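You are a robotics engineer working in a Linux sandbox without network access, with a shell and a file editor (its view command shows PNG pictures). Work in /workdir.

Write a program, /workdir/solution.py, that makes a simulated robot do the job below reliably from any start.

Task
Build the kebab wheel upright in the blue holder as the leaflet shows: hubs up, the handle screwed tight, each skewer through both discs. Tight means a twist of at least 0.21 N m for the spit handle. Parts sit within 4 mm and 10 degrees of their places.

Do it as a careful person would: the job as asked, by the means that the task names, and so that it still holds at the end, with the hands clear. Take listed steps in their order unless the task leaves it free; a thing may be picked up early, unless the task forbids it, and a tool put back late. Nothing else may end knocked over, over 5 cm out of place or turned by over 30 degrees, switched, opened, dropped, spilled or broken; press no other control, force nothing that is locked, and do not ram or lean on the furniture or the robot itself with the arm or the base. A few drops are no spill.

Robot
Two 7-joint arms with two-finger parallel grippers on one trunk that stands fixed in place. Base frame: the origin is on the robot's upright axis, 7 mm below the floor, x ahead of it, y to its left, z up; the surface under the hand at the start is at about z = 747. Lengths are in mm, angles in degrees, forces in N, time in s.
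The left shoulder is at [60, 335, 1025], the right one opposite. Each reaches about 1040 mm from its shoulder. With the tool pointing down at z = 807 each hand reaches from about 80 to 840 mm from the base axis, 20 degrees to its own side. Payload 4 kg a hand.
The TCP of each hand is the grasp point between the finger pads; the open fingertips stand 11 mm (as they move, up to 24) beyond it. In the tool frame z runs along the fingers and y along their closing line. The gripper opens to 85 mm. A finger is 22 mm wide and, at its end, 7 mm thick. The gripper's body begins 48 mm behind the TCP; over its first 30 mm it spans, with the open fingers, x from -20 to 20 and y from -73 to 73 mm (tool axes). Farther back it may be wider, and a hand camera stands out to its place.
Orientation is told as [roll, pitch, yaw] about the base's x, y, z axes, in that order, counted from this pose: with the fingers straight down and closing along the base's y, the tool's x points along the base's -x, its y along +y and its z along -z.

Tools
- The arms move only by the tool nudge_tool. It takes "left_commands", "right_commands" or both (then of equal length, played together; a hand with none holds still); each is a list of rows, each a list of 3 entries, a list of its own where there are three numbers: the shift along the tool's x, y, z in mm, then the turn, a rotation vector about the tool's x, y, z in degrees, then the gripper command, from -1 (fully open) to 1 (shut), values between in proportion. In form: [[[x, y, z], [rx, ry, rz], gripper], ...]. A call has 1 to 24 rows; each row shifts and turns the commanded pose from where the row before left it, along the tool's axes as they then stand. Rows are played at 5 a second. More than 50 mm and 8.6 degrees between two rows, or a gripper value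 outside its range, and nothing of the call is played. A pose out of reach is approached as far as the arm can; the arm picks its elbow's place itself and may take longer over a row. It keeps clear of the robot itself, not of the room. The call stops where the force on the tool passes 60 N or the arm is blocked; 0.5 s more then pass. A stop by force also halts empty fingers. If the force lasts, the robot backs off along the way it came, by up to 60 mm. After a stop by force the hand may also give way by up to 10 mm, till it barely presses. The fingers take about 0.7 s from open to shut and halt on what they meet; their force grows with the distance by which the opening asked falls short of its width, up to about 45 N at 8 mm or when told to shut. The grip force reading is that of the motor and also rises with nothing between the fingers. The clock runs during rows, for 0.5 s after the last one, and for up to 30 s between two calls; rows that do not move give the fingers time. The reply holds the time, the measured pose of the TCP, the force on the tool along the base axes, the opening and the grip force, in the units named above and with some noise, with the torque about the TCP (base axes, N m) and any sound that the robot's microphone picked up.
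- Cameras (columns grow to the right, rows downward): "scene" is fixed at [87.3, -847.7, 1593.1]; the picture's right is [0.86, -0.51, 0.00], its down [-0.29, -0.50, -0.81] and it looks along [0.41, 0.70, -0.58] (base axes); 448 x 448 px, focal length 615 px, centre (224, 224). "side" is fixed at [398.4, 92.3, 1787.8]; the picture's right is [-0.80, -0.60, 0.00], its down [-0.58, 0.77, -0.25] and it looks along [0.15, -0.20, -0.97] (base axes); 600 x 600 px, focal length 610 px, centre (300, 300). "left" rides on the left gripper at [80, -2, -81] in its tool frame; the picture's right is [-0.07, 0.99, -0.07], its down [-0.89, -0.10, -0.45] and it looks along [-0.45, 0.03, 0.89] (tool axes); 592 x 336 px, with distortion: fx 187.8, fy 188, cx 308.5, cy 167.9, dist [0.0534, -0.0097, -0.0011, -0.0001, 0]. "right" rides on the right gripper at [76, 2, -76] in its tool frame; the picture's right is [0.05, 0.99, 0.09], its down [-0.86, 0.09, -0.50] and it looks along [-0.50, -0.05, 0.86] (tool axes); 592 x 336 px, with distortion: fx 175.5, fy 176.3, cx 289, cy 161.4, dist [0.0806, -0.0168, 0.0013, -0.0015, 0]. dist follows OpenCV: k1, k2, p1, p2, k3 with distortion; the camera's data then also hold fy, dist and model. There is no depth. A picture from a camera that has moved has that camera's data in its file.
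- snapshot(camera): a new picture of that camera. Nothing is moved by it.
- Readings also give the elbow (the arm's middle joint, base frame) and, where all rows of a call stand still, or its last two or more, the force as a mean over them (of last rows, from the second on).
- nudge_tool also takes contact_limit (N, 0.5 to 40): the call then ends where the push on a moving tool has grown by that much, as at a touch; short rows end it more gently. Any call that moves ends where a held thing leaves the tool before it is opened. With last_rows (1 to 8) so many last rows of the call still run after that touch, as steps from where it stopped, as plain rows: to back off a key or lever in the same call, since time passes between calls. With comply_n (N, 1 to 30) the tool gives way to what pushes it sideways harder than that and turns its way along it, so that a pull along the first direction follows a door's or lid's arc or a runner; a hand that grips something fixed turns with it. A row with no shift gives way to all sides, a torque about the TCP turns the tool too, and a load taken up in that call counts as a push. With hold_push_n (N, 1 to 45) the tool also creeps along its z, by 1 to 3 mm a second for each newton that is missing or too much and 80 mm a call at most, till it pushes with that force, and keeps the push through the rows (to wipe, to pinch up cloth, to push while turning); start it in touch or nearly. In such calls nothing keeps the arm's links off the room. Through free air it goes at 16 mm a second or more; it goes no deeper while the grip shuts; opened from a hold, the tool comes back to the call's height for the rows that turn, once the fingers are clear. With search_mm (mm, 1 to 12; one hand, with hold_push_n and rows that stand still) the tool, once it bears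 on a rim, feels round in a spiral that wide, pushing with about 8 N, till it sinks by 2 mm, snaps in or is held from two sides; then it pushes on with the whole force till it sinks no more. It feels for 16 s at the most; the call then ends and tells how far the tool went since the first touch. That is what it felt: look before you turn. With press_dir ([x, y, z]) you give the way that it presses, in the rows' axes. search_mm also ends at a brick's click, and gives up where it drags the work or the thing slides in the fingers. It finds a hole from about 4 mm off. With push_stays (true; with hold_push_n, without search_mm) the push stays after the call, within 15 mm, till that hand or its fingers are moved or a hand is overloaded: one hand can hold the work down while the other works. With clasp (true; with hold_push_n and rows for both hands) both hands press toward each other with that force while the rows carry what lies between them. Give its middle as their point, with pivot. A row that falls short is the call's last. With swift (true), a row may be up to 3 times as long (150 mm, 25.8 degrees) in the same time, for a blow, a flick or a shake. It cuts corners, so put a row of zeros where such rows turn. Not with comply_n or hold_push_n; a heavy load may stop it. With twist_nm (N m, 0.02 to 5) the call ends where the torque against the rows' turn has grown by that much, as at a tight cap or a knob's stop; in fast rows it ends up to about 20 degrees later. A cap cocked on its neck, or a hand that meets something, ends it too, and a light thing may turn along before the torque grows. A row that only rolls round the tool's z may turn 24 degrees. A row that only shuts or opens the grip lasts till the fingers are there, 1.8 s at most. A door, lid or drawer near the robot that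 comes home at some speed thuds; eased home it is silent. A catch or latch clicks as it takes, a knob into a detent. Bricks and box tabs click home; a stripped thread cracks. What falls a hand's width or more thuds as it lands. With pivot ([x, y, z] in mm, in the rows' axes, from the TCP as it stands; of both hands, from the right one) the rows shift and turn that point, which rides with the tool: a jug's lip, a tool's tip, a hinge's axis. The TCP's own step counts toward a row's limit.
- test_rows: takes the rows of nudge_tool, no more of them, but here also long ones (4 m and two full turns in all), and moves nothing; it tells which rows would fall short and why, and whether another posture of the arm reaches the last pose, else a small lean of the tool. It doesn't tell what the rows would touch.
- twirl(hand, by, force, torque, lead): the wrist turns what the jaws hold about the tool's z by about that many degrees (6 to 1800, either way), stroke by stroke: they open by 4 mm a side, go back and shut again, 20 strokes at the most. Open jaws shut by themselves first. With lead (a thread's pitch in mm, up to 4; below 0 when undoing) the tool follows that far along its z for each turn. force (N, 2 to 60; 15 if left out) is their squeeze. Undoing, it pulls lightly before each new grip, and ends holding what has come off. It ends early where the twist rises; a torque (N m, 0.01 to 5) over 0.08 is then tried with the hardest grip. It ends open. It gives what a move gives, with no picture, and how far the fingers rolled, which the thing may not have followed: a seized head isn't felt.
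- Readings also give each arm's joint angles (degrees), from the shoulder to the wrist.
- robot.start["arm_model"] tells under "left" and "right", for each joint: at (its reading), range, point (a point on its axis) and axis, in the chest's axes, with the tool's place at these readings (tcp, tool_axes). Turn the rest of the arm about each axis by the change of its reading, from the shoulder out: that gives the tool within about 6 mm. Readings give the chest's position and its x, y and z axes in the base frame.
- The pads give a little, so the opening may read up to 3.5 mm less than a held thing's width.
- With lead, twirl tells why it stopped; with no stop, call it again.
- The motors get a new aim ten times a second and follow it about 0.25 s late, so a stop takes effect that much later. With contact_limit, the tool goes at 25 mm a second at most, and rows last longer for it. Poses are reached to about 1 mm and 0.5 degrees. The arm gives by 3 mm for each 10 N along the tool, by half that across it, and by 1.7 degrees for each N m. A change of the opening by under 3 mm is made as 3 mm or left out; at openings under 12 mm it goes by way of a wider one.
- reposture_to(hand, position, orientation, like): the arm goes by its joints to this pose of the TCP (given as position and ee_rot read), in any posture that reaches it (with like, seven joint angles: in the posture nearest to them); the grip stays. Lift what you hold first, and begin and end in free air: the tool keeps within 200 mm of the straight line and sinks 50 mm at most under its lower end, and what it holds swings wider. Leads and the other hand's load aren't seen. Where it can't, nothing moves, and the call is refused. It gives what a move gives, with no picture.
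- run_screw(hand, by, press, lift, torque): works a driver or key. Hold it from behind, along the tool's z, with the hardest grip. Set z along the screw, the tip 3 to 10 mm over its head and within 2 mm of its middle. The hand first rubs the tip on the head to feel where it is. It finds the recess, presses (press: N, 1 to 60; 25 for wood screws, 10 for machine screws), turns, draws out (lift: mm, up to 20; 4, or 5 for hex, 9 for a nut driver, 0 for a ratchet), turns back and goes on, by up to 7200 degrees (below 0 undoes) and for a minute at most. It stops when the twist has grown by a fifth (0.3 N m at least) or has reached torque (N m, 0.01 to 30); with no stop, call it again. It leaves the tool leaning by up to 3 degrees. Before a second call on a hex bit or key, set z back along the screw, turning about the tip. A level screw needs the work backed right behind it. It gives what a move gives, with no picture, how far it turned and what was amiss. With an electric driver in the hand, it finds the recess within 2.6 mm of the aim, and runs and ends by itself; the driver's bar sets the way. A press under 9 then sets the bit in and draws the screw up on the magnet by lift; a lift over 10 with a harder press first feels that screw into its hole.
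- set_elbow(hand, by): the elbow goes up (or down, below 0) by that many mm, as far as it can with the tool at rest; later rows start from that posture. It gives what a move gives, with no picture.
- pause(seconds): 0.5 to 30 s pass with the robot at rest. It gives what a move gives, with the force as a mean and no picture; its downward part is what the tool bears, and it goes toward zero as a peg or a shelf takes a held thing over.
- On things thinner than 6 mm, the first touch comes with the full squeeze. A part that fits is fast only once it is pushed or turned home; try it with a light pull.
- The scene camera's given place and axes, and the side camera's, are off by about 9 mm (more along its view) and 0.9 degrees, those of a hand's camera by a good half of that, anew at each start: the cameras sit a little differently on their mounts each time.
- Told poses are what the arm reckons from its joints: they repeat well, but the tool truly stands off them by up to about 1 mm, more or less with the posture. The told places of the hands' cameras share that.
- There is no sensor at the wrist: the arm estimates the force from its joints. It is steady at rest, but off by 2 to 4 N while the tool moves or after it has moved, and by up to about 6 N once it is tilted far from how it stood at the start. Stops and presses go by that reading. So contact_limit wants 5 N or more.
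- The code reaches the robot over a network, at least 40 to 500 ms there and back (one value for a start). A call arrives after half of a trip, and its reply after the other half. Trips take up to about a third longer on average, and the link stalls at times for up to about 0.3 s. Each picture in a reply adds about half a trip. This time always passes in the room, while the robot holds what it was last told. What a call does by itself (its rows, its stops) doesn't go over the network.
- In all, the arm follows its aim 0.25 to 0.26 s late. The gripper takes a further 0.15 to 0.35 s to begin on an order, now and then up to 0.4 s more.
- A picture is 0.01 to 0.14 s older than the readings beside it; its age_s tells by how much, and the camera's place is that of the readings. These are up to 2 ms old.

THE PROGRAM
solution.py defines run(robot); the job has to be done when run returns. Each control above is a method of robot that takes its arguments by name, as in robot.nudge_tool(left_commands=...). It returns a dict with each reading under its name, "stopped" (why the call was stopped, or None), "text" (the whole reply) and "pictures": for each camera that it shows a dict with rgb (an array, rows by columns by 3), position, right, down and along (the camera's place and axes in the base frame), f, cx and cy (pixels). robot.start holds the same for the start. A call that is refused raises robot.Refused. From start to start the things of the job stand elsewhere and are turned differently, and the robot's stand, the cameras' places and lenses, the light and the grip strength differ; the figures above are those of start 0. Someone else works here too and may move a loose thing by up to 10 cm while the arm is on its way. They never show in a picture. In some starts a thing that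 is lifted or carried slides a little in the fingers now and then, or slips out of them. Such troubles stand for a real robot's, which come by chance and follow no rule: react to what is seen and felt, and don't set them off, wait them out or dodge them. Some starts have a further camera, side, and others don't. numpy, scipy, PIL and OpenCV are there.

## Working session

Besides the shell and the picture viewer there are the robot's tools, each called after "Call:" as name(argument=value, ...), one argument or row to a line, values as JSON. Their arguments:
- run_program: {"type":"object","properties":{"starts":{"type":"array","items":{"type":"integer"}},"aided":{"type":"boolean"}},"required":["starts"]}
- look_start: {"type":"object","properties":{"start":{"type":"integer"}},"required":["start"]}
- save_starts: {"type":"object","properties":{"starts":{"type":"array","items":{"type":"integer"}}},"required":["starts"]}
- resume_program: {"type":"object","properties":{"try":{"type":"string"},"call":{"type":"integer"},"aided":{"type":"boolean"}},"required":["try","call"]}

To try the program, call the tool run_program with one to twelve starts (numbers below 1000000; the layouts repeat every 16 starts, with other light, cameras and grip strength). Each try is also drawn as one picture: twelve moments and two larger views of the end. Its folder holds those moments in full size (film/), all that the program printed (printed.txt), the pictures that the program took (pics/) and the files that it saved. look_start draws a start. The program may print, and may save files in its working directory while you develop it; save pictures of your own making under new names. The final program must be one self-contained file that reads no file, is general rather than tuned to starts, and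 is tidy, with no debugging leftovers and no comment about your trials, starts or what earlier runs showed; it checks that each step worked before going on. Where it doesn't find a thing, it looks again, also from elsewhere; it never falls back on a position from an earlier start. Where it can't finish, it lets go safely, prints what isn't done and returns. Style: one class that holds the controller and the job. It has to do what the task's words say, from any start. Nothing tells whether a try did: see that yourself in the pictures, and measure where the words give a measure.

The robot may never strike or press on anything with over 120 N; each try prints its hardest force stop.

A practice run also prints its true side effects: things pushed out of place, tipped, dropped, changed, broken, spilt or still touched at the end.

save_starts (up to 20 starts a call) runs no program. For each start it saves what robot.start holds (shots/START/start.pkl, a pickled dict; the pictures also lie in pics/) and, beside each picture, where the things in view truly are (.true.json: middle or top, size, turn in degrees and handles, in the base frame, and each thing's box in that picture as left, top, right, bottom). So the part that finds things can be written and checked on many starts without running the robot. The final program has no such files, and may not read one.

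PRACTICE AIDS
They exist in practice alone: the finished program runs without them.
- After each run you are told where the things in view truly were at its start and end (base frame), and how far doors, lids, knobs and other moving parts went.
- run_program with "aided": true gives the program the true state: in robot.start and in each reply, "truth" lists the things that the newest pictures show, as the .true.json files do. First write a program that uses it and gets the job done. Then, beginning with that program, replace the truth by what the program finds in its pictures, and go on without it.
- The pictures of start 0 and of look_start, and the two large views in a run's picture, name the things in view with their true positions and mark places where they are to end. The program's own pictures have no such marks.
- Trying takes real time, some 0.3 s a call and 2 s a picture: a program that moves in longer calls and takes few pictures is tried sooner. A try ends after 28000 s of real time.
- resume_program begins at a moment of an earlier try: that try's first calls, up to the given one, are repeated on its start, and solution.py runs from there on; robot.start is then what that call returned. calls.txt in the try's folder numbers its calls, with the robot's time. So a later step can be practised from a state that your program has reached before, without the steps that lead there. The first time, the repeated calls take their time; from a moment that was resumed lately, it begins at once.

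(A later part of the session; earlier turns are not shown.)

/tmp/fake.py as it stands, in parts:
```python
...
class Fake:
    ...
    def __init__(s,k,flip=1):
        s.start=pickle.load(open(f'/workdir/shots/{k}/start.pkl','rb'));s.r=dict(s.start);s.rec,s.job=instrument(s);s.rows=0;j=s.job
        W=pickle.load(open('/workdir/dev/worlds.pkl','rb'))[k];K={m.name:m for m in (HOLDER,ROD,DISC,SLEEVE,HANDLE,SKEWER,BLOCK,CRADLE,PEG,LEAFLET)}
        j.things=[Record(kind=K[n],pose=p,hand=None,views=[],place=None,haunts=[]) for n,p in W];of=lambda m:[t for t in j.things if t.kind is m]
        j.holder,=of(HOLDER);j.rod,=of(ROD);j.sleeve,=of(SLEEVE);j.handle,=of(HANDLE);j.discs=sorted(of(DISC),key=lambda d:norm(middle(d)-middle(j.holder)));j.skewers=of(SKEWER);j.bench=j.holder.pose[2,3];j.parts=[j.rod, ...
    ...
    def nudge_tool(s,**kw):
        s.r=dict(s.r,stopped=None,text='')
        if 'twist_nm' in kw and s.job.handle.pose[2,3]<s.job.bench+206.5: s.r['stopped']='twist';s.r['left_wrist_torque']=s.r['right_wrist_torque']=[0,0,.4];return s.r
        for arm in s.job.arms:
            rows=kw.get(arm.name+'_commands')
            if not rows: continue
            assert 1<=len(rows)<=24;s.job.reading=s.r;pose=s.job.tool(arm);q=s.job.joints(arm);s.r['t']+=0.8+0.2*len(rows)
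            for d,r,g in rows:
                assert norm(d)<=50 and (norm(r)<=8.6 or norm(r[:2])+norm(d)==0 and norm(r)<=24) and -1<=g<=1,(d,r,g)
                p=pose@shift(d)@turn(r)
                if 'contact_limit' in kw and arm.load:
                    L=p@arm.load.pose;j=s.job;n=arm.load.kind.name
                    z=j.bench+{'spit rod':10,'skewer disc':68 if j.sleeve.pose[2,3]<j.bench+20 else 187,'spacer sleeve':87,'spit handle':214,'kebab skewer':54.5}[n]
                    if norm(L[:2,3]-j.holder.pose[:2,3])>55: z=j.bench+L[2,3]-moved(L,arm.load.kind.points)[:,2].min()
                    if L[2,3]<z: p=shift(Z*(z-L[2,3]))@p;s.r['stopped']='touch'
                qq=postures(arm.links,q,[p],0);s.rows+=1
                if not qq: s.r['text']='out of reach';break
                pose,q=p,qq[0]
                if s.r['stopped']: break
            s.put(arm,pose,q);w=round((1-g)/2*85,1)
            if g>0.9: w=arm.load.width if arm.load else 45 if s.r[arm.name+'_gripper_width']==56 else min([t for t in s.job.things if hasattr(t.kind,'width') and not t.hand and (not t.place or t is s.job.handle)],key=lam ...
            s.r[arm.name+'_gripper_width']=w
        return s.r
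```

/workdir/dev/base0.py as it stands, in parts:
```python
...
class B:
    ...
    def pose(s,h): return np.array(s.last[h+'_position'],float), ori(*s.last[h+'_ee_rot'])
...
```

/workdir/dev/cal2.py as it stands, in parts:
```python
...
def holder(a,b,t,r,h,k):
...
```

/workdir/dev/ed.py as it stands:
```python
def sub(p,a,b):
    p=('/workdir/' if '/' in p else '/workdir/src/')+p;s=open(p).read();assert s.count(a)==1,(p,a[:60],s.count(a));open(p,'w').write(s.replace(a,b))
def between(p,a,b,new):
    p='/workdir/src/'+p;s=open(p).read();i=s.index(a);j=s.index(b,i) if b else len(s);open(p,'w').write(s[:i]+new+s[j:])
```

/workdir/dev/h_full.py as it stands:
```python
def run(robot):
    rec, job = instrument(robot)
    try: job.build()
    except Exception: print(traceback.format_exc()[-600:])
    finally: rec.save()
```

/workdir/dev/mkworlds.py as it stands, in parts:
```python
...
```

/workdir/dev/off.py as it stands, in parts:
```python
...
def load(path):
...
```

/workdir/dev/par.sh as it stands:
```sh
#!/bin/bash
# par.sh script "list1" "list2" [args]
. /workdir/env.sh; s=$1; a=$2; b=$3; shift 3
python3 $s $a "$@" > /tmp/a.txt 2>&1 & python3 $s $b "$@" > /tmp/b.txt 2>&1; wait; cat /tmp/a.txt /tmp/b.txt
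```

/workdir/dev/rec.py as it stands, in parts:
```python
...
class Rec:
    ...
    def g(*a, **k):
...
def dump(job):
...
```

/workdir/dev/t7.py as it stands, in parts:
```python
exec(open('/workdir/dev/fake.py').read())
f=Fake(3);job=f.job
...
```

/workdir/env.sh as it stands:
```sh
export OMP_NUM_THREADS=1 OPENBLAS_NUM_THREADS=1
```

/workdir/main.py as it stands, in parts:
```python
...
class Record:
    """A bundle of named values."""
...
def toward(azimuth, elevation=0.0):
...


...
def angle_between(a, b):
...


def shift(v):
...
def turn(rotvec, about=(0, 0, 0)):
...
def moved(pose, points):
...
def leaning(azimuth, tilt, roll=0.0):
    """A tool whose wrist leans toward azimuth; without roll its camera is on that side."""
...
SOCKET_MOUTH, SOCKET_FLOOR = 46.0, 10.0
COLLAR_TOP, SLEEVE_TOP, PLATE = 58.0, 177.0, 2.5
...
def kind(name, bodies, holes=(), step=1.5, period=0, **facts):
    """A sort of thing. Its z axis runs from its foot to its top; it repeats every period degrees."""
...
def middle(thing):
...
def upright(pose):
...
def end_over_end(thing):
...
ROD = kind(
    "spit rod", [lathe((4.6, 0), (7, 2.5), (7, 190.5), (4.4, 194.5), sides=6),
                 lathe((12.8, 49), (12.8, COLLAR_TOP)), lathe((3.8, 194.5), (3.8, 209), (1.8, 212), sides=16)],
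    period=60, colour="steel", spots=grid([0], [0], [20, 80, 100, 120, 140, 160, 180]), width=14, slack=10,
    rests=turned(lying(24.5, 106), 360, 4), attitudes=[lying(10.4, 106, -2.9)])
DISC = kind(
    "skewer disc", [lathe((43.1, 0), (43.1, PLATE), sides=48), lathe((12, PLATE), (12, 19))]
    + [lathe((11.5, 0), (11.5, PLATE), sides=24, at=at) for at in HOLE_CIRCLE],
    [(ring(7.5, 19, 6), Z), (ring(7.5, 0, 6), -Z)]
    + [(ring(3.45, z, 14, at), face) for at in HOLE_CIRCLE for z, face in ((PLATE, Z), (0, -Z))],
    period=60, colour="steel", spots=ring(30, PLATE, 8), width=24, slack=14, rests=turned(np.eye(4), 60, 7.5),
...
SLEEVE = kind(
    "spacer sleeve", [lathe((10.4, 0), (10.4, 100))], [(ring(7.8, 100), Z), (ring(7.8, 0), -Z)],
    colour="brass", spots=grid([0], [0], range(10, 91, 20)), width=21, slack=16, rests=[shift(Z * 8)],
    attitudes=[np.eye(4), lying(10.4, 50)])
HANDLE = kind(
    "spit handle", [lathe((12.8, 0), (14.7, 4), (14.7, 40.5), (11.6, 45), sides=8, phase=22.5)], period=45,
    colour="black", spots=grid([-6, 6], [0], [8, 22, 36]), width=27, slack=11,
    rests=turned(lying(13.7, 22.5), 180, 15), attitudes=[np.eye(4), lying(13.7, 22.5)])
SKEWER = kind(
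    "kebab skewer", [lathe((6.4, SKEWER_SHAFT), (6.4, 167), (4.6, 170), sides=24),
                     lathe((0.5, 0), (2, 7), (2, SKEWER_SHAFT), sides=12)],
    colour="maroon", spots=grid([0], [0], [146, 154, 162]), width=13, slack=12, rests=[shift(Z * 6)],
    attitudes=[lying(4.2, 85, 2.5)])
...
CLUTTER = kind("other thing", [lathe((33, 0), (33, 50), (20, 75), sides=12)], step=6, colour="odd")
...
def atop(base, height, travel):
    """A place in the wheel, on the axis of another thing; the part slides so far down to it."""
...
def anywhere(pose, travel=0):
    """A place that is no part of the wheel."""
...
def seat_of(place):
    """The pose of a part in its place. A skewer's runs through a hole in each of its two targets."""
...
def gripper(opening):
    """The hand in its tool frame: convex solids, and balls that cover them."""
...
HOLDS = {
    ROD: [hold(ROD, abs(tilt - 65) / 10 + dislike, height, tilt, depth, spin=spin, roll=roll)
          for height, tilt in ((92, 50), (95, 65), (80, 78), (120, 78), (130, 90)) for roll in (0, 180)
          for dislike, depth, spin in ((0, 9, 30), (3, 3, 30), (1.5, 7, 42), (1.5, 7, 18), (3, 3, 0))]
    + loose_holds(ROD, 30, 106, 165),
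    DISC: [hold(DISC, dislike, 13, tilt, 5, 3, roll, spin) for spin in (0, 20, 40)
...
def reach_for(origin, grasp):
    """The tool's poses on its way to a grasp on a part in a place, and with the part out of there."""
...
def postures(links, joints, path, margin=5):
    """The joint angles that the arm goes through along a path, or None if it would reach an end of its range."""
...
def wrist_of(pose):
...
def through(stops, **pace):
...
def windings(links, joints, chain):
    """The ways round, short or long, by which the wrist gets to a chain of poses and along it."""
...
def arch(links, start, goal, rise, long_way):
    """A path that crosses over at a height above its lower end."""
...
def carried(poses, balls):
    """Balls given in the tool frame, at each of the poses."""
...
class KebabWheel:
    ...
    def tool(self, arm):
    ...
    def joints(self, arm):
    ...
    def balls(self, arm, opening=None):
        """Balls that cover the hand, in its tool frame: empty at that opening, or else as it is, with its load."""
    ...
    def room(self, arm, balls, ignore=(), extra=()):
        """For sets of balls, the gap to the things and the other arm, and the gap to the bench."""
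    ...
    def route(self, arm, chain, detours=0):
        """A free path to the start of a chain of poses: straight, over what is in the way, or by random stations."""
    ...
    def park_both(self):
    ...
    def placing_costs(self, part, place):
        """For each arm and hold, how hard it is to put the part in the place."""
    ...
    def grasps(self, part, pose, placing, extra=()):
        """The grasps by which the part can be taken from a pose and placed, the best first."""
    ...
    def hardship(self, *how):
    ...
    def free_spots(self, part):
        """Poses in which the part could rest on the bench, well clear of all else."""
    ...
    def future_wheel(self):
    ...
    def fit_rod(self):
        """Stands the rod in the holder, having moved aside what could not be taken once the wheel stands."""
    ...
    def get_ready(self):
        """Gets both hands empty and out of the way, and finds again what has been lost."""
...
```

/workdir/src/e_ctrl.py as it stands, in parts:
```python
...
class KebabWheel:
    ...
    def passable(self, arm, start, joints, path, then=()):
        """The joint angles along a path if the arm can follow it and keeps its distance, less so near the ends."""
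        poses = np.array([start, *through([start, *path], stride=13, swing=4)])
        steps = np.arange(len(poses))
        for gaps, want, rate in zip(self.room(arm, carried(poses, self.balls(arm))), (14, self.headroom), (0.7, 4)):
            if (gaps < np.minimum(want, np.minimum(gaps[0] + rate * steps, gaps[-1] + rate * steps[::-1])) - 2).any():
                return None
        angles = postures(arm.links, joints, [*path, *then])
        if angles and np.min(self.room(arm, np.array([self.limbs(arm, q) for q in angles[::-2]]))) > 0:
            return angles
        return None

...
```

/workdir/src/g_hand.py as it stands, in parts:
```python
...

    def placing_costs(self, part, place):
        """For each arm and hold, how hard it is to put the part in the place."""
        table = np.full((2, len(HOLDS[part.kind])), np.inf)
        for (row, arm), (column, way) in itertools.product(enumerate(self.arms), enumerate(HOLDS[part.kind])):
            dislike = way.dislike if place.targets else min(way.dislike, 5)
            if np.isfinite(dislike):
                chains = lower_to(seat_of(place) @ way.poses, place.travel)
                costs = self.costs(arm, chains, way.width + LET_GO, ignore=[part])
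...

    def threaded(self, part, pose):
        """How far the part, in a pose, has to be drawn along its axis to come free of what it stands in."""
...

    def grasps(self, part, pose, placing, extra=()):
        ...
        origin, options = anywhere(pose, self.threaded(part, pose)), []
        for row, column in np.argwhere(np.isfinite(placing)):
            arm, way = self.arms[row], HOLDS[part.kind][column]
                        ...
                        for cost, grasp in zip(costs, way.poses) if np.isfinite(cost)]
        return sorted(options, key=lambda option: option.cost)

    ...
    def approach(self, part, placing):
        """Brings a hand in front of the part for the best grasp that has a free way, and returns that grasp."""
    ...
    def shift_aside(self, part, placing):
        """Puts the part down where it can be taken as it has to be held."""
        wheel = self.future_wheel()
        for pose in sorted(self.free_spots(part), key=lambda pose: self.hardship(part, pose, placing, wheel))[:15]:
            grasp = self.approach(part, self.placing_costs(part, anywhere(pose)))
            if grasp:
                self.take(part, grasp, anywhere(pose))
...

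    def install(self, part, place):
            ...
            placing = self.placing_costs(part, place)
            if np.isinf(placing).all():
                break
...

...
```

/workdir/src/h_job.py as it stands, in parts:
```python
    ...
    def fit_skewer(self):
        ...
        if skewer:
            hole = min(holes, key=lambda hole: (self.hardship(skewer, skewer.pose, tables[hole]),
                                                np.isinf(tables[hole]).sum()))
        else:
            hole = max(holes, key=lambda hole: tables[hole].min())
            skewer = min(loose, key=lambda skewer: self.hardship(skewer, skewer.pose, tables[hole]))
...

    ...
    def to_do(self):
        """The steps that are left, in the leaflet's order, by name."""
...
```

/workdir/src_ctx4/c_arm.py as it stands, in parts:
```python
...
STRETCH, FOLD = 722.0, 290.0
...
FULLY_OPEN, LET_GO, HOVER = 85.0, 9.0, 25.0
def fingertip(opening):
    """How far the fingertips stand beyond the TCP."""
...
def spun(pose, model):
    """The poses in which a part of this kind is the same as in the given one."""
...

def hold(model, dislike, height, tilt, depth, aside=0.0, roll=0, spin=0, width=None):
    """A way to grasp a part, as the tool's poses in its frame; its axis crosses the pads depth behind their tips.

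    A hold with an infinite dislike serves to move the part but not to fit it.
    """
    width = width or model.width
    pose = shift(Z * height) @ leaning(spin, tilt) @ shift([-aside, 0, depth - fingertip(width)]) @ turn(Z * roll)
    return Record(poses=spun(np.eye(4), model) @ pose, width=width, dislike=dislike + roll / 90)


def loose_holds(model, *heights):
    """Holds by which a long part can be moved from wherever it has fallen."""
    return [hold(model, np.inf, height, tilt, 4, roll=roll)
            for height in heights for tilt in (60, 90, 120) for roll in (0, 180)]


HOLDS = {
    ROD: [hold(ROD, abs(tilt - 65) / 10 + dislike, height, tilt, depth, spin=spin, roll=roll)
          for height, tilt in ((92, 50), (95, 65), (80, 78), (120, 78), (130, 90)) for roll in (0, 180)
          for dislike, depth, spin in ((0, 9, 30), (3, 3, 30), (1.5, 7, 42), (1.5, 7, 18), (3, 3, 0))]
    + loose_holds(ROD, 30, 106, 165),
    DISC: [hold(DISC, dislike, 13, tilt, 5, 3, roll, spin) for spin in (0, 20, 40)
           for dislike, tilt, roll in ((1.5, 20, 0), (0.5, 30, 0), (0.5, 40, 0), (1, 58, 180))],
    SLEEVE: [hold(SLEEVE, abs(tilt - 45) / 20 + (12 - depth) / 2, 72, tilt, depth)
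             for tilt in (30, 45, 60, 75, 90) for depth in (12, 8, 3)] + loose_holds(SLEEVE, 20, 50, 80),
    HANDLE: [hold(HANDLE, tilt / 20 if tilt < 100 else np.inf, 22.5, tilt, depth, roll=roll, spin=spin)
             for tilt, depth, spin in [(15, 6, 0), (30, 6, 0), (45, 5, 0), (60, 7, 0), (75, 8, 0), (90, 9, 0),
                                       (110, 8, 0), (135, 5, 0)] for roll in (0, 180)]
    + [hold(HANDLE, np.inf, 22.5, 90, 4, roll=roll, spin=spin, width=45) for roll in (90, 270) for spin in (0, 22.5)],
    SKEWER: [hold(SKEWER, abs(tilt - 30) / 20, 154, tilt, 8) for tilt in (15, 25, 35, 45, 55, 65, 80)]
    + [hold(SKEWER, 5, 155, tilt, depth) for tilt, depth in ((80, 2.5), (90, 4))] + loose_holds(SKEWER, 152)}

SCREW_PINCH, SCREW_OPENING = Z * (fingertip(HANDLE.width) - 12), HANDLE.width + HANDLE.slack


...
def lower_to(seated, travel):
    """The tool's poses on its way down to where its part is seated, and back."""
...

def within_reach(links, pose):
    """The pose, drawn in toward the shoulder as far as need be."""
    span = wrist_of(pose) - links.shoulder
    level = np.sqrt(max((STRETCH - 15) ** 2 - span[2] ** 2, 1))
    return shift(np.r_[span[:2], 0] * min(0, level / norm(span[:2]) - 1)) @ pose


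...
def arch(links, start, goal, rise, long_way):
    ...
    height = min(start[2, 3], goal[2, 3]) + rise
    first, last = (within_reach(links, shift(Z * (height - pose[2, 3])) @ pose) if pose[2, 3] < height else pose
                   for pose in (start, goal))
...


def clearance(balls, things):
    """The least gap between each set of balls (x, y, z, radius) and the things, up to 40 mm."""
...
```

```bash
cd /workdir && . ./env.sh && dev/par.sh dev/mkworlds.py 9 11; python3 - <<'E'
import pickle
W={k:pickle.load(open(f'/tmp/world_{k}.pkl','rb')) for k in range(16)}
pickle.dump(W,open('/workdir/dev/worlds16.pkl','wb'))
E
sed -i "s#dev/worlds.pkl#dev/worlds16.pkl#; s/PEG,LEAFLET)/PEG,LEAFLET,CLUTTER)/; s/^solution.agreement=.*/solution.hits=lambda *a,**k:np.full(100,0.6)/" dev/fake.py
python3 - <<'E'
exec(open('/workdir/dev/ed.py').read())
sub('dev/fake.py',"""s.r['stopped']='twist';s.r['left_wrist_torque']=s.r['right_wrist_torque']=[0,0,.4];return s.r""","""s.r['stopped']='twist';s.tight=1;return s.r""")
sub('dev/fake.py',"""            s.r[arm.name+'_gripper_width']=w
""","""            s.r[arm.name+'_gripper_width']=w;s.r[arm.name+'_wrist_torque']=[0,0,.4*(g>0.9)*hasattr(s,'tight')]
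""")
E
./build.sh dev/h_full.py; cat > dev/top.py <<'E'
def top(job,extra=(),c=(680,-150),half=230,sc=1.5):
    im=np.full((int(2*half*sc),)*2+(3,),255,np.uint8);px=lambda p:np.round((half-(p[...,1::-1]-c[::-1]))*sc).astype(np.int32)
    for things,col in ((job.things,(0,0,0)),(extra,(0,0,255))):
        for t in things:
            for b in t.kind.solids: cv2.polylines(im,[cv2.convexHull(px(moved(t.pose,b.corners)))],True,(0,150,0) if t.kind is CLUTTER else col)
    return im
E
cat > dev/t13.py <<'E'
exec(open('/workdir/dev/fake.py').read());exec(open('/workdir/dev/top.py').read())
ims=[]
for k in (10,12,3):
    job=Fake(k).job;h=job.handle;job.park_both()
    for label in ('with','without'):
        G=job.grasps(h,h.pose,np.zeros((2,len(HOLDS[HANDLE]))))
        print(k,label,len(G),[(g.arm.name[0],round(g.cost),g.width,round(angle_between(-g.pose[:3,2],Z))) for g in G[:14]])
        if label=='with': ims.append(top(job,[Record(kind=gripper(g.width+11),pose=h.pose@g.pose) for g in G[:1]],middle(h)[:2],160))
        job.things=[t for t in job.things if t.kind is not CLUTTER]
cv2.imwrite('view/a.png',np.hstack(ims))
E
python3 dev/t13.py
```

```text
9 27 [ 667.84 -178.7   759.82]
11 26 [487.42 -19.92 750.46]
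10 with 3 [('r', 5, 27, 90), ('r', 5, 27, 90), ('r', 6, 45, 90)]
10 without 4 [('r', 3, 45, 90), ('r', 5, 27, 90), ('r', 5, 27, 90), ('r', 16, 27, 135)]
12 with 0 []
12 without 0 []
3 with 7 [('r', 1, 27, 90), ('r', 1, 27, 90), ('r', 4, 27, 75), ('r', 4, 27, 75), ('r', 4, 27, 110), ('r', 5, 27, 60), ('r', 13, 27, 60)]
3 without 10 [('r', 1, 27, 110), ('r', 1, 27, 110), ('r', 1, 27, 135), ('r', 1, 45, 90), ('r', 1, 27, 90), ('r', 1, 27, 90), ('r', 4, 27, 75), ('r', 4, 27, 75), ('r', 5, 27, 60), ('r', 13, 27, 60)]
```

View /workdir/view/a.png

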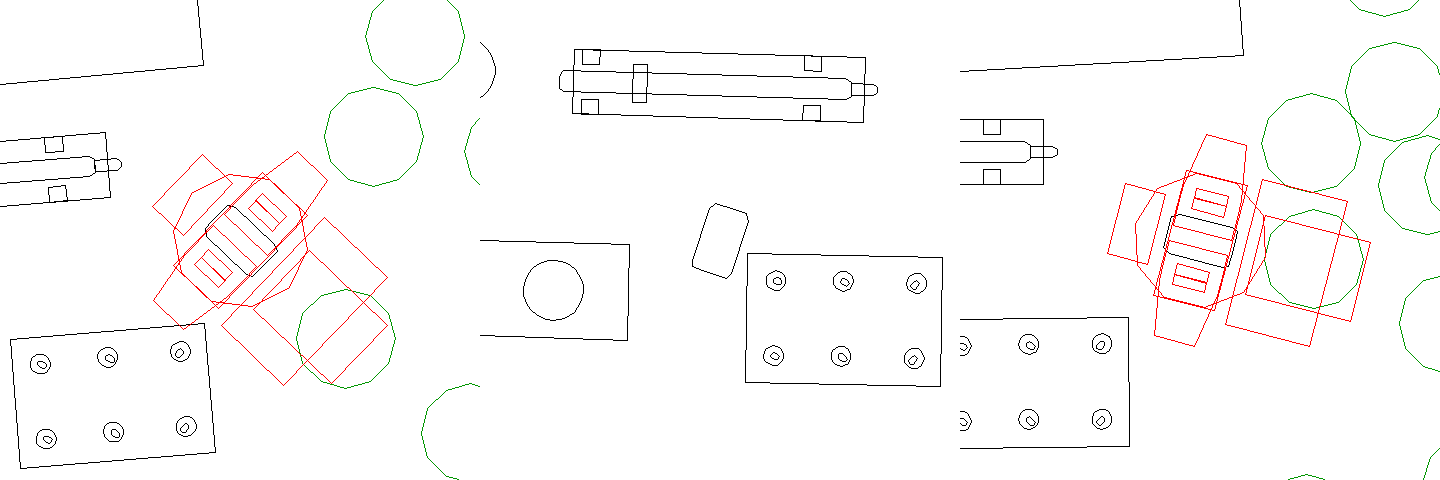

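```bash
cd /workdir && . ./env.sh && cat > dev/t13.py <<'E'
exec(open('/workdir/dev/fake.py').read())
for k in map(int,sys.argv[1].split(',')):
    f=Fake(k%100,1-2*(k//100));job=f.job;h=job.handle;job.get_ready();t=time.time()
    placing=job.placing_costs(h,atop(job.future_wheel()[0],204,8));wheel=job.future_wheel()
    print(k,'direct',job.hardship(h,h.pose,placing,wheel),np.isfinite(placing).sum(1))
    for g in job.grasps(h,h.pose,placing*0 if 0 else np.zeros(placing.shape)):
        g.arm.opening=g.width+11;c=reach_for(g.origin,g.pose);print('  ',g.arm.name,round(g.cost),g.width,windings(g.arm.links,job.joints(g.arm),c),bool(job.route(g.arm,c)),norm(wrist_of(c)-g.arm.links.shoulder,axis=1).round());g.arm.opening=85
    print([(round(job.hardship(h,p,placing,wheel),1),(middle(Record(kind=HANDLE,pose=p)))[:2].round().tolist(),upright(p)*1) for p in job.free_spots(h)][:12])
    try: job.fit_rod()
    except Trouble as e: print(e)
    print('\n'.join(l[:110] for l in f.rec.lines if 'approach' in l or '>' in l),time.time()-t)
E
dev/par.sh dev/t13.py 10 110 | sed 's/np.float64//g; s/np.int64//g'
```

```text
10 direct 17.240976108080734 [12 12]
   right 5 27 [True] False [710. 706. 704. 705.]
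   right 5 27 [False] False [710. 706. 704. 705.]
   right 6 45 [True] False [711. 707. 704. 705.]
[((2.4), [440.0, -60.0], (1)), ((2.4), [480.0, -60.0], (1)), ((2.5), [400.0, -60.0], (1)), ((6.8), [440.0, -60.0], (0)), ((8.4), [480.0, -60.0], (0)), ((5.7), [400.0, -60.0], (0)), ((5.8), [480.0, -60.0], (0)), ((4.6), [440.0, -60.0], (0)), ((4.6), [400.0, -60.0], (0)), ((4.2), [440.0, -60.0], (0)), ((4.1), [480.0, -60.0], (0)), ((4.3), [400.0, -60.0], (0))]
no hand can take the spit handle
   3     5 > find_bore
  11    26 > fit_rod
  11    26  > shift_aside spit handle
  11    26   approach
  11    26   approach
  11    26   approach
  11    26   approach
  11    26   approach
  11    26   approach
  11    26   approach
  11    26   approach
  11    26   approach
  11    26   approach
  11    26   approach
  11    26   approach
  11    26   approach
  11    26   approach
  11    26   approach 29.935546875
110 direct 17.240976108080652 [12 12]
   right 5 27 [True] False [710. 706. 704. 705.]
   right 5 27 [False] False [710. 706. 704. 705.]
   right 6 45 [True] False [711. 707. 704. 705.]
[((2.4), [440.0, -60.0], (1)), ((2.4), [480.0, -60.0], (1)), ((2.5), [400.0, -60.0], (1)), ((6.8), [440.0, -60.0], (0)), ((8.4), [480.0, -60.0], (0)), ((5.7), [400.0, -60.0], (0)), ((5.8), [480.0, -60.0], (0)), ((4.6), [440.0, -60.0], (0)), ((4.6), [400.0, -60.0], (0)), ((4.2), [440.0, -60.0], (0)), ((4.1), [480.0, -60.0], (0)), ((4.3), [400.0, -60.0], (0))]
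no hand can take the spit handle
   3     5 > find_bore
  11    26 > fit_rod
  11    26  > shift_aside spit handle
  11    26   approach
  11    26   approach
  11    26   approach
  11    26   approach
  11    26   approach
  11    26   approach
  11    26   approach
  11    26   approach
  11    26   approach
  11    26   approach
  11    26   approach
  11    26   approach
  11    26   approach
  11    26   approach
  11    26   approach 29.929646730422974
```

```bash
cd /workdir && . ./env.sh && python3 - <<'E'
exec(open('/workdir/dev/fake.py').read())
f=Fake(10);job=f.job;h=job.handle;job.get_ready()
for g in job.grasps(h,h.pose,np.zeros((2,len(HOLDS[HANDLE]))))[:2]:
    arm=g.arm;arm.opening=38;c=reach_for(g.origin,g.pose);lw=windings(arm.links,job.joints(arm),c)[0]
    print(job.room(arm,carried([c[2]@shift(-Z*d) for d in range(0,200,13)],job.balls(arm)))[0].round())
    for rise in (100,150,200):
        path=arch(arm.links,job.tool(arm),c[0],rise,lw);poses=np.array(through([job.tool(arm),*path],stride=13,swing=4))
        print(rise,job.room(arm,carried(poses,job.balls(arm)))[0].round()[::-1][:30],bool(postures(arm.links,job.joints(arm),path)))
E
```

```text
[ 5.  5.  6.  5.  5.  5.  5. 11. 19. 20. 21. 26. 25. 26. 26. 26.]
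100 [ 5.  2.  0.  4.  8.  6.  9. 18. 25. 24. 22. 23. 25. 25. 26. 26. 26. 26. 26. 26. 26. 26. 26. 26. 26. 26. 26. 26. 26. 26.] True
150 [ 5.  3.  1. -0.  2.  8.  7.  5.  5.  8. 15. 21. 23. 23. 25. 26. 26. 26. 26. 26. 26. 26. 26. 26. 26. 26. 26. 26. 26. 26.] True
200 [ 5.  2.  0. -1.  1.  8.  6.  4.  4.  7. 14. 20. 21. 21. 24. 25. 26. 26. 26. 26. 26. 26. 26. 26. 26. 26. 26. 26. 26. 26.] True
[ 5.  5.  6.  5.  5.  5.  5. 11. 19. 20. 21. 25. 26. 26. 26. 26.]
100 [ 5.  2.  0.  4.  8.  6.  9. 18. 25. 22. 25. 25. 26. 26. 26. 26. 26. 26. 26. 26. 26. 26. 26. 26. 26. 26. 26. 26. 26. 26.] True
150 [ 5.  3.  1. -0.  2.  8.  7.  5.  5.  8. 15. 21. 23. 23. 25. 26. 25. 26. 26. 26. 26. 26. 26. 26. 26. 26. 26. 26. 26. 26.] True
200 [ 5.  2.  0. -1.  1.  8.  6.  4.  4.  7. 14. 20. 21. 21. 24. 25. 26. 26. 26. 26. 26. 26. 26. 26. 26. 26. 26. 26. 26. 26.] True
```

```bash
cd /workdir && . ./env.sh && python3 - <<'E'
exec(open('/workdir/dev/ed.py').read())
between('c_arm.py','def hold(','SCREW_PINCH, SCREW','''def hold(model, dislike, height, tilt, depth, aside=0.0, roll=0, spin=0, width=None):
    """A way to grasp a part, as the tool's poses in its frame; its axis crosses the pads depth behind their tips."""
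    width = width or model.width
    pose = shift(Z * height) @ leaning(spin, tilt) @ shift([-aside, 0, depth - fingertip(width)]) @ turn(Z * roll)
    return Record(poses=spun(np.eye(4), model) @ pose, width=width, dislike=dislike + roll / 90)


def loose_holds(model, heights, tilts=(60, 90, 120), spins=(0,), rolls=(0, 180), width=None):
    """Holds that serve to move a long part from wherever it lies, but not to fit it."""
    return [hold(model, 4 + (height != heights[0]) + abs(spin) / 10, height, tilt, 4, 0, roll, spin, width)
            for height, tilt, spin, roll in itertools.product(heights, tilts, spins, rolls)]


HOLDS = {
    ROD: [hold(ROD, abs(tilt - 65) / 10 + dislike, height, tilt, depth, spin=spin, roll=roll)
          for height, tilt in ((92, 50), (95, 65), (80, 78), (120, 78), (130, 90)) for roll in (0, 180)
          for dislike, depth, spin in ((0, 9, 30), (3, 3, 30), (1.5, 7, 42), (1.5, 7, 18), (3, 3, 0))],
    DISC: [hold(DISC, dislike, 13, tilt, 5, 3, roll, spin) for spin in (0, 20, 40)
           for dislike, tilt, roll in ((1.5, 20, 0), (0.5, 30, 0), (0.5, 40, 0), (1, 58, 180))],
    SLEEVE: [hold(SLEEVE, abs(tilt - 45) / 20 + (12 - depth) / 2, 72, tilt, depth)
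             for tilt in (30, 45, 60, 75, 90) for depth in (12, 8, 3)],
    HANDLE: [hold(HANDLE, tilt / 20, 22.5, tilt, depth, roll=roll)
             for tilt, depth in ((15, 6), (30, 6), (45, 5), (60, 7), (75, 8), (90, 9)) for roll in (0, 180)],
    SKEWER: [hold(SKEWER, abs(tilt - 30) / 20, 154, tilt, 8) for tilt in (15, 25, 35, 45, 55, 65, 80)]
    + [hold(SKEWER, 5, 155, tilt, depth) for tilt, depth in ((80, 2.5), (90, 4))]}
LOOSE_HOLDS = {
    ROD: loose_holds(ROD, (106, 30, 165)),
    DISC: [hold(DISC, 4, 13, tilt, 5, 3, 180, spin) for spin in (0, 20, 40) for tilt in (0, 20, 40)],
    SLEEVE: loose_holds(SLEEVE, (50, 20, 80)),
    HANDLE: loose_holds(HANDLE, (22.5, 11, 34), range(45, 136, 15), (0, -15, 15))
    + loose_holds(HANDLE, [22.5], (80, 90, 100), (0, -11, 11, 22), (90, 270), HANDLE.length),
    SKEWER: loose_holds(SKEWER, [152])}

''')
sub('c_arm.py','''def within_reach(links, pose):''','''def within_reach(links, pose, spare=15):''')
sub('c_arm.py','''(STRETCH - 15) ** 2''','''(STRETCH - spare) ** 2''')
sub('c_arm.py','''shift(Z * (height - pose[2, 3])) @ pose) if''','''shift(Z * (height - pose[2, 3])) @ pose, 0) if''')
sub('e_ctrl.py','''        steps = np.arange(len(poses))
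        for gaps, want, rate in zip(self.room(arm, carried(poses, self.balls(arm))), (14, self.headroom), (0.7, 4)):
''','''        steps, rates = np.arange(len(poses)), (0.6 / (1 + self.setbacks), 4)
        for gaps, want, rate in zip(self.room(arm, carried(poses, self.balls(arm))), (14, self.headroom), rates):
''')
between('g_hand.py','    def placing_costs','    def threaded','''    def placing_costs(self, part, place, choices=None):
        """For each choice of arm and hold that will do, how hard it is to put the part in the place."""
        table = {}
        for arm, way in itertools.product(self.arms, HOLDS[part.kind]) if choices is None else choices:
            chains = lower_to(seat_of(place) @ way.poses, place.travel)
            costs = self.costs(arm, chains, way.width + LET_GO, ignore=[part])
            for index in np.argsort(costs)[:6]:
                if np.isfinite(costs[index]) and windings(arm.links, self.joints(arm), chains[index]):
                    table[arm, way] = way.dislike + costs[index]
                    break
        return table

''')
between('g_hand.py','        for row, column in np.argwhere','        return sorted(options','''        for (arm, way), onward in placing.items():
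            costs = self.costs(arm, reach_for(origin, way.poses), way.width + part.kind.slack,
                               ignore=[part], extra=extra)
            options += [Record(cost=cost + onward, arm=arm, way=way, pose=grasp, width=way.width, origin=origin)
                        for cost, grasp in zip(costs, way.poses) if np.isfinite(cost)]
''')
between('g_hand.py','        wheel = self.future_wheel()\n        for pose in sorted','            if grasp:','''        wheel, ways = self.future_wheel(), HOLDS[part.kind] + LOOSE_HOLDS[part.kind]
        grasps = self.grasps(part, part.pose, {(arm, way): way.dislike for arm in self.arms for way in ways})
        choices = [*dict.fromkeys((grasp.arm, grasp.way) for grasp in grasps)][:16]
        for pose in sorted(self.free_spots(part), key=lambda pose: self.hardship(part, pose, placing, wheel))[:15]:
            grasp = self.approach(part, self.placing_costs(part, anywhere(pose), choices))
''')
sub('g_hand.py','if np.isinf(placing).all():','if not placing:')
sub('h_job.py','''            hole = min(holes, key=lambda hole: (self.hardship(skewer, skewer.pose, tables[hole]),
                                                np.isinf(tables[hole]).sum()))
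''','''            hole = min(holes, key=lambda hole: (self.hardship(skewer, skewer.pose, tables[hole]), -len(tables[hole])))
''')
sub('h_job.py','tables[hole].min())','min(tables[hole].values(), default=0))')
E
./build.sh dev/h_full.py; cat > dev/t14.py <<'E'
"""t14.py layouts part stage count : plans one step with the part moved at random (0 = unmoved)"""
exec(open('/workdir/dev/fake.py').read());exec(open('/workdir/dev/top.py').read())
def staged(k,stage):
    f=Fake(k%100,1-2*(k//100));job=f.job;job.bore_known=True
    if k>=100: job.handle.pose=end_over_end(job.handle)
    job.get_ready()
    places=[atop(job.holder,SOCKET_FLOOR,36),atop(job.rod,COLLAR_TOP,154),atop(job.rod,77,135),atop(job.rod,SLEEVE_TOP,35),atop(job.discs[1],19,0)]
    for part,place in list(zip(job.parts,places))[:stage]: part.place=place;part.pose=seat_of(place)
    return f,job
def step(f,job):
    n=len(job.to_do())+sum(not s.place for s in job.skewers);t=time.time();msg=[]
    while job.setbacks<4 and len(job.to_do())+sum(not s.place for s in job.skewers)==n:
        try: job.get_ready();next(iter(job.to_do().values()))()
        except Trouble as e: job.setbacks+=1;msg.append(str(e))
    return job.setbacks,sum('> shift_aside' in l for l in f.rec.lines),round(time.time()-t),set(msg) or ''
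def displace(job,part,rng):
    p0=part.pose;others=[t for t in job.things if t is not part]
    while True:
        part.pose=p0;part.pose=shift(toward(rng.uniform(0,360))*rng.uniform(40,100))@turn(Z*rng.uniform(-45,45),middle(part))@p0
        if clearance(carried([part.pose],part.kind.balls),others)[0]>8 and middle(part)[0]>job.holder.pose[0,3]-240: return
if 't14' in sys.argv[0]:
  for k in map(int,sys.argv[1].split(',')):
    for i in map(int,sys.argv[4].split(',')):
        f,job=staged(k,int(sys.argv[3]));part=job.parts[int(sys.argv[2])]
        if i: displace(job,part,np.random.default_rng(k*1000+i))
        im=top(job,[part],middle(part)[:2],160,1);at=middle(part)[:2].round();r=step(f,job);print(k,i,at,*r,flush=True)
        if r[0]>=4: cv2.imwrite(f'/tmp/bad_{sys.argv[2]}_{k}_{i}.png',cv2.putText(im,f'{k} {i} {at}',(3,12),0,0.4,0))
E
timeout 570 dev/par.sh dev/t14.py 10,12,3,9,2,6,0 110,112,103,109,102,106,100 4 0 0
```

```text
10 0 [ 741. -185.] 0 1 12 
12 0 [ 683. -118.] 0 1 9 
3 0 [ 647. -280.] 0 0 6 
9 0 [ 668. -179.] 0 1 9 
2 0 [ 587. -105.] 0 0 5 
6 0 [ 602. -162.] 1 1 31 {'the left hand has no free way'}
0 0 [766.  15.] 0 1 9 
110 0 [ 741. -185.] 0 1 10 
112 0 [ 683. -118.] 0 1 9 
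103 0 [ 647. -280.] 0 0 6 
109 0 [ 668. -179.] 1 1 17 {'the left hand has no free way'}
102 0 [ 587. -105.] 0 0 6 
106 0 [ 602. -162.] 1 1 30 {'the left hand has no free way'}
100 0 [766.  15.] 0 1 8 
```

```bash
cd /workdir && . ./env.sh && rm -f /tmp/bad_*; A=0,1,2,3,4,5,6,7,8,9,10,11,12,13,14,15; (nohup python3 dev/t14.py $A 4 4 1,2,3,4,5 > /tmp/r_handle.txt 2>&1 &) ; (nohup sh -c "python3 dev/t14.py $A 3 3 1,2,3,4 > /tmp/r_disc2.txt 2>&1; python3 dev/t14.py $A 1 1 1,2,3,4 > /tmp/r_disc1.txt 2>&1" >/dev/null 2>&1 &); sleep 5; echo started
```

```text
started
```

Call:
run_program(
  starts=[12,10,7,6,9,8],
  aided=true,
)

```text
start 12: the program ran to its end; ended at 1594 s after 707 calls; force stops 0; side effects: none; picture: runs/019_start12/film.png
truly, at the start (base frame, mm): spit rod middle [785.0, -117.0, 767.0], turned -2.0 degrees; skewer disc middle [553.0, 276.0, 752.0], turned 69.0 degrees; skewer disc middle [700.0, 224.0, 752.0], turned 7.0 degrees; spacer sleeve middle [795.0, 54.0, 800.0], turned -92.0 degrees; kebab skewer middle [605.0, -154.0, 833.0], turned -92.0 degrees; kebab skewer middle [655.0, -156.0, 833.0], turned -92.0 degrees; kebab skewer middle [604.0, -199.0, 833.0], turned -92.0 degrees; kebab skewer middle [654.0, -201.0, 833.0], turned -92.0 degrees; kebab skewer middle [602.0, -246.0, 833.0], turned -92.0 degrees; kebab skewer middle [652.0, -248.0, 833.0], turned -92.0 degrees; spit handle middle [681.0, -118.0, 756.0], turned -20.0 degrees; gas valve middle [585.0, -372.0, 774.0], turned -140.0 degrees
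truly, at the end (base frame, mm): spit rod middle [649.0, -7.0, 858.0], turned 27.0 degrees; skewer disc middle [649.0, -7.0, 939.0], turned 147.0 degrees; skewer disc middle [649.0, -7.0, 820.0], turned 27.0 degrees; spacer sleeve middle [649.0, -7.0, 879.0], turned -112.0 degrees; kebab skewer middle [689.0, 13.0, 881.0], turned -100.0 degrees; kebab skewer middle [652.0, 38.0, 881.0], turned -90.0 degrees; kebab skewer middle [612.0, 18.0, 881.0], turned -62.0 degrees; kebab skewer middle [608.0, -29.0, 881.0], turned -31.0 degrees; kebab skewer middle [687.0, -32.0, 881.0], turned -79.0 degrees; kebab skewer middle [646.0, -52.0, 881.0], turned -135.0 degrees; spit handle middle [649.0, -7.0, 971.0], turned 88.0 degrees; gas valve middle [585.0, -372.0, 774.0], turned -140.0 degrees; gas valve middle [622.0, -456.0, 774.0], turned -50.0 degrees; gas valve middle [677.0, -357.0, 774.0], turned -90.0 degrees; gas valve middle [671.0, -496.0, 774.0], turned -40.0 degrees; igniter module middle [765.0, -456.0, 779.0], turned -87.0 degrees
The wheel is built; its handle took 0.24 N m.
real s 1859 cpu 211 MB 450

start 10: the program ran to its end; ended at 1592 s after 593 calls; force stops 0; side effects: none; picture: runs/019_start10/film.png
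truly, at the start (base frame, mm): spit rod middle [784.0, 1.0, 773.0], turned 4.0 degrees; skewer disc middle [647.0, 296.0, 758.0], turned 127.0 degrees; skewer disc middle [514.0, 96.0, 758.0], turned 95.0 degrees; spacer sleeve middle [776.0, 172.0, 806.0], turned -86.0 degrees; kebab skewer middle [608.0, -56.0, 839.0], turned -86.0 degrees; kebab skewer middle [658.0, -52.0, 839.0], turned -86.0 degrees; kebab skewer middle [612.0, -101.0, 839.0], turned -86.0 degrees; kebab skewer middle [662.0, -97.0, 839.0], turned -86.0 degrees; kebab skewer middle [616.0, -148.0, 839.0], turned -86.0 degrees; kebab skewer middle [666.0, -144.0, 839.0], turned -86.0 degrees; spit handle middle [741.0, -185.0, 762.0], turned 46.0 degrees; gas valve middle [620.0, -341.0, 780.0], turned -107.0 degrees; gas valve middle [615.0, -390.0, 780.0], turned -64.0 degrees; gas valve middle [686.0, -262.0, 780.0], turned -130.0 degrees; gas valve middle [723.0, -395.0, 780.0], turned -90.0 degrees
truly, at the end (base frame, mm): spit rod middle [636.0, 96.0, 864.0], turned 34.0 degrees; skewer disc middle [636.0, 96.0, 945.0], turned -147.0 degrees; skewer disc middle [636.0, 96.0, 826.0], turned -149.0 degrees; spacer sleeve middle [637.0, 96.0, 885.0], turned -85.0 degrees; kebab skewer middle [674.0, 120.0, 887.0], turned -111.0 degrees; kebab skewer middle [596.0, 115.0, 887.0], turned -121.0 degrees; kebab skewer middle [634.0, 140.0, 887.0], turned -120.0 degrees; kebab skewer middle [598.0, 70.0, 887.0], turned -30.0 degrees; kebab skewer middle [676.0, 76.0, 887.0], turned -75.0 degrees; kebab skewer middle [638.0, 50.0, 887.0], turned -120.0 degrees; spit handle middle [636.0, 96.0, 977.0], turned 142.0 degrees; gas valve middle [615.0, -390.0, 780.0], turned -64.0 degrees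; gas valve middle [620.0, -341.0, 780.0], turned -107.0 degrees; gas valve middle [686.0, -262.0, 780.0], turned -130.0 degrees; gas valve middle [723.0, -395.0, 780.0], turned -90.0 degrees; igniter module middle [801.0, -370.0, 785.0], turned -49.0 degrees
Setback: the spit handle slipped out of the fingers
The wheel is built; its handle took 0.34 N m.
real s 1743 cpu 260 MB 451

start 7: the program ran to its end; ended at 1599 s after 575 calls; force stops 0; side effects: none; picture: runs/019_start7/film.png
truly, at the start (base frame, mm): spit rod middle [739.0, -39.0, 768.0], turned 4.0 degrees; skewer disc middle [501.0, 184.0, 753.0], turned -124.0 degrees; skewer disc middle [711.0, 283.0, 753.0], turned 69.0 degrees; spacer sleeve middle [732.0, 132.0, 801.0], turned -86.0 degrees; kebab skewer middle [563.0, -94.0, 834.0], turned -86.0 degrees; kebab skewer middle [613.0, -90.0, 834.0], turned -86.0 degrees; kebab skewer middle [567.0, -139.0, 834.0], turned -86.0 degrees; kebab skewer middle [617.0, -135.0, 834.0], turned -86.0 degrees; kebab skewer middle [570.0, -186.0, 834.0], turned -86.0 degrees; kebab skewer middle [620.0, -182.0, 834.0], turned -86.0 degrees; spit handle middle [641.0, 144.0, 757.0], turned -32.0 degrees; gas valve middle [562.0, -375.0, 775.0], turned -87.0 degrees; gas valve middle [656.0, -295.0, 775.0], turned -93.0 degrees; gas valve middle [605.0, -430.0, 775.0], turned -132.0 degrees
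truly, at the end (base frame, mm): spit rod middle [592.0, 58.0, 859.0], turned 33.0 degrees; skewer disc middle [592.0, 57.0, 821.0], turned 32.0 degrees; skewer disc middle [592.0, 58.0, 940.0], turned 92.0 degrees; spacer sleeve middle [592.0, 58.0, 880.0], turned -126.0 degrees; kebab skewer middle [631.0, 82.0, 882.0], turned -120.0 degrees; kebab skewer middle [590.0, 103.0, 882.0], turned -90.0 degrees; kebab skewer middle [552.0, 80.0, 882.0], turned -91.0 degrees; kebab skewer middle [554.0, 34.0, 882.0], turned -31.0 degrees; kebab skewer middle [632.0, 35.0, 882.0], turned -45.0 degrees; kebab skewer middle [595.0, 12.0, 882.0], turned -121.0 degrees; spit handle middle [592.0, 58.0, 972.0], turned -165.0 degrees; gas valve middle [562.0, -375.0, 775.0], turned -87.0 degrees; gas valve middle [605.0, -430.0, 775.0], turned -132.0 degrees; gas valve middle [656.0, -295.0, 775.0], turned -93.0 degrees; gas valve middle [700.0, -386.0, 775.0], turned -73.0 degrees; igniter cell middle [763.0, -312.0, 773.0], turned -86.0 degrees
Setback: the right hand fell short of its way
Setback: the right hand fell short of its way
Setback: the spit handle slipped out of the fingers
The wheel is built; its handle took 0.36 N m.
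real s 1732 cpu 260 MB 462

start 6: the program ran to its end; ended at 1464 s after 553 calls; force stops 0; side effects: none; picture: runs/019_start6/film.png
truly, at the start (base frame, mm): spit rod middle [692.0, -202.0, 771.0], turned -4.0 degrees; skewer disc middle [436.0, -131.0, 756.0], turned 75.0 degrees; skewer disc middle [503.0, 129.0, 756.0], turned -138.0 degrees; spacer sleeve middle [709.0, -32.0, 804.0], turned -94.0 degrees; kebab skewer middle [510.0, -232.0, 837.0], turned -94.0 degrees; kebab skewer middle [560.0, -236.0, 837.0], turned -94.0 degrees; kebab skewer middle [508.0, -277.0, 837.0], turned -94.0 degrees; kebab skewer middle [557.0, -281.0, 837.0], turned -94.0 degrees; kebab skewer middle [504.0, -324.0, 837.0], turned -94.0 degrees; kebab skewer middle [554.0, -328.0, 837.0], turned -94.0 degrees; spit handle middle [602.0, -161.0, 760.0], turned -99.0 degrees; gas valve middle [457.0, -472.0, 778.0], turned -113.0 degrees; gas valve middle [582.0, -459.0, 778.0], turned -85.0 degrees; gas valve middle [543.0, -541.0, 778.0], turned -100.0 degrees; igniter cell middle [678.0, -475.0, 776.0], turned -94.0 degrees; gas valve middle [589.0, -589.0, 778.0], turned -93.0 degrees
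truly, at the end (base frame, mm): spit rod middle [560.0, -86.0, 862.0], turned 25.0 degrees; skewer disc middle [559.0, -86.0, 824.0], turned 24.0 degrees; skewer disc middle [560.0, -86.0, 943.0], turned -97.0 degrees; spacer sleeve middle [560.0, -86.0, 883.0], turned -116.0 degrees; kebab skewer middle [602.0, -68.0, 885.0], turned -118.0 degrees; kebab skewer middle [565.0, -42.0, 885.0], turned 166.0 degrees; kebab skewer middle [596.0, -115.0, 885.0], turned 46.0 degrees; kebab skewer middle [517.0, -105.0, 885.0], turned -105.0 degrees; kebab skewer middle [522.0, -58.0, 885.0], turned -59.0 degrees; kebab skewer middle [555.0, -132.0, 885.0], turned -75.0 degrees; spit handle middle [560.0, -86.0, 975.0], turned 77.0 degrees; gas valve middle [457.0, -472.0, 778.0], turned -113.0 degrees; gas valve middle [582.0, -459.0, 778.0], turned -85.0 degrees; gas valve middle [543.0, -541.0, 778.0], turned -100.0 degrees; igniter cell middle [678.0, -475.0, 776.0], turned -94.0 degrees; gas valve middle [589.0, -589.0, 778.0], turned -93.0 degrees
Setback: the left hand has no free way
Setback: the left hand has no free way
Setback: the left hand has no free way
The wheel is built; its handle took 0.44 N m.
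real s 1697 cpu 272 MB 450

start 9: the program ran to its end; ended at 1543 s after 610 calls; force stops 0; side effects: none; picture: runs/019_start9/film.png
truly, at the start (base frame, mm): spit rod middle [727.0, -175.0, 771.0], turned -6.0 degrees; skewer disc middle [446.0, 104.0, 756.0], turned 80.0 degrees; skewer disc middle [786.0, 216.0, 756.0], turned -134.0 degrees; spacer sleeve middle [749.0, -5.0, 804.0], turned -96.0 degrees; kebab skewer middle [544.0, -200.0, 837.0], turned -96.0 degrees; kebab skewer middle [594.0, -205.0, 837.0], turned -96.0 degrees; kebab skewer middle [540.0, -245.0, 837.0], turned -96.0 degrees; kebab skewer middle [590.0, -250.0, 837.0], turned -96.0 degrees; kebab skewer middle [536.0, -292.0, 837.0], turned -96.0 degrees; kebab skewer middle [586.0, -297.0, 837.0], turned -96.0 degrees; spit handle middle [668.0, -177.0, 760.0], turned -141.0 degrees; gas valve middle [478.0, -421.0, 778.0], turned -140.0 degrees; gas valve middle [510.0, -487.0, 778.0], turned -102.0 degrees; gas valve middle [643.0, -455.0, 778.0], turned -88.0 degrees; gas valve middle [591.0, -499.0, 778.0], turned -131.0 degrees; igniter cell middle [705.0, -448.0, 775.0], turned -96.0 degrees
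truly, at the end (base frame, mm): spit rod middle [598.0, -56.0, 862.0], turned 22.0 degrees; skewer disc middle [598.0, -56.0, 824.0], turned 142.0 degrees; skewer disc middle [598.0, -56.0, 943.0], turned -158.0 degrees; spacer sleeve middle [597.0, -56.0, 883.0], turned -101.0 degrees; kebab skewer middle [641.0, -38.0, 885.0], turned -119.0 degrees; kebab skewer middle [604.0, -10.0, 885.0], turned -106.0 degrees; kebab skewer middle [633.0, -84.0, 885.0], turned 44.0 degrees; kebab skewer middle [563.0, -27.0, 885.0], turned -45.0 degrees; kebab skewer middle [591.0, -102.0, 885.0], turned 23.0 degrees; kebab skewer middle [555.0, -71.0, 885.0], turned -92.0 degrees; spit handle middle [598.0, -55.0, 975.0], turned 177.0 degrees; gas valve middle [478.0, -421.0, 778.0], turned -140.0 degrees; gas valve middle [510.0, -487.0, 778.0], turned -102.0 degrees; gas valve middle [591.0, -499.0, 778.0], turned -131.0 degrees; gas valve middle [643.0, -455.0, 778.0], turned -88.0 degrees; igniter cell middle [705.0, -448.0, 775.0], turned -96.0 degrees
Setback: the spit handle slipped out of the fingers
Setback: the left hand has no free way
The wheel is built; its handle took 0.40 N m.
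real s 1724 cpu 267 MB 451

start 8: the program ran to its end; ended at 1341 s after 570 calls; force stops 0; side effects: none; picture: runs/019_start8/film.png
truly, at the start (base frame, mm): spit rod middle [697.0, -23.0, 771.0], turned 0.0 degrees; skewer disc middle [393.0, 64.0, 756.0], turned 22.0 degrees; skewer disc middle [471.0, 268.0, 756.0], turned 179.0 degrees; spacer sleeve middle [703.0, 148.0, 805.0], turned -90.0 degrees; kebab skewer middle [517.0, -65.0, 838.0], turned -90.0 degrees; kebab skewer middle [567.0, -65.0, 838.0], turned -90.0 degrees; kebab skewer middle [518.0, -110.0, 838.0], turned -90.0 degrees; kebab skewer middle [568.0, -110.0, 838.0], turned -90.0 degrees; kebab skewer middle [517.0, -157.0, 838.0], turned -90.0 degrees; kebab skewer middle [567.0, -157.0, 838.0], turned -90.0 degrees; spit handle middle [623.0, 46.0, 761.0], turned -59.0 degrees; gas valve middle [480.0, -283.0, 779.0], turned -120.0 degrees; gas valve middle [565.0, -326.0, 779.0], turned -101.0 degrees; gas valve middle [482.0, -411.0, 779.0], turned -96.0 degrees; gas valve middle [568.0, -417.0, 779.0], turned -109.0 degrees; igniter cell middle [700.0, -297.0, 776.0], turned -90.0 degrees
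truly, at the end (base frame, mm): spit rod middle [558.0, 84.0, 863.0], turned 28.0 degrees; skewer disc middle [558.0, 84.0, 824.0], turned 26.0 degrees; skewer disc middle [558.0, 84.0, 943.0], turned -152.0 degrees; spacer sleeve middle [558.0, 84.0, 884.0], turned -94.0 degrees; kebab skewer middle [598.0, 104.0, 886.0], turned -120.0 degrees; kebab skewer middle [561.0, 130.0, 886.0], turned -105.0 degrees; kebab skewer middle [518.0, 62.0, 886.0], turned -31.0 degrees; kebab skewer middle [520.0, 109.0, 886.0], turned -136.0 degrees; kebab skewer middle [597.0, 60.0, 886.0], turned -60.0 degrees; kebab skewer middle [555.0, 38.0, 886.0], turned -120.0 degrees; spit handle middle [558.0, 84.0, 975.0], turned 49.0 degrees; gas valve middle [482.0, -411.0, 779.0], turned -96.0 degrees; gas valve middle [480.0, -283.0, 779.0], turned -120.0 degrees; gas valve middle [565.0, -326.0, 779.0], turned -101.0 degrees; gas valve middle [568.0, -417.0, 779.0], turned -109.0 degrees; igniter module middle [688.0, -352.0, 784.0], turned -96.0 degrees
The wheel is built; its handle took 0.36 N m.
real s 1562 cpu 223 MB 449
```

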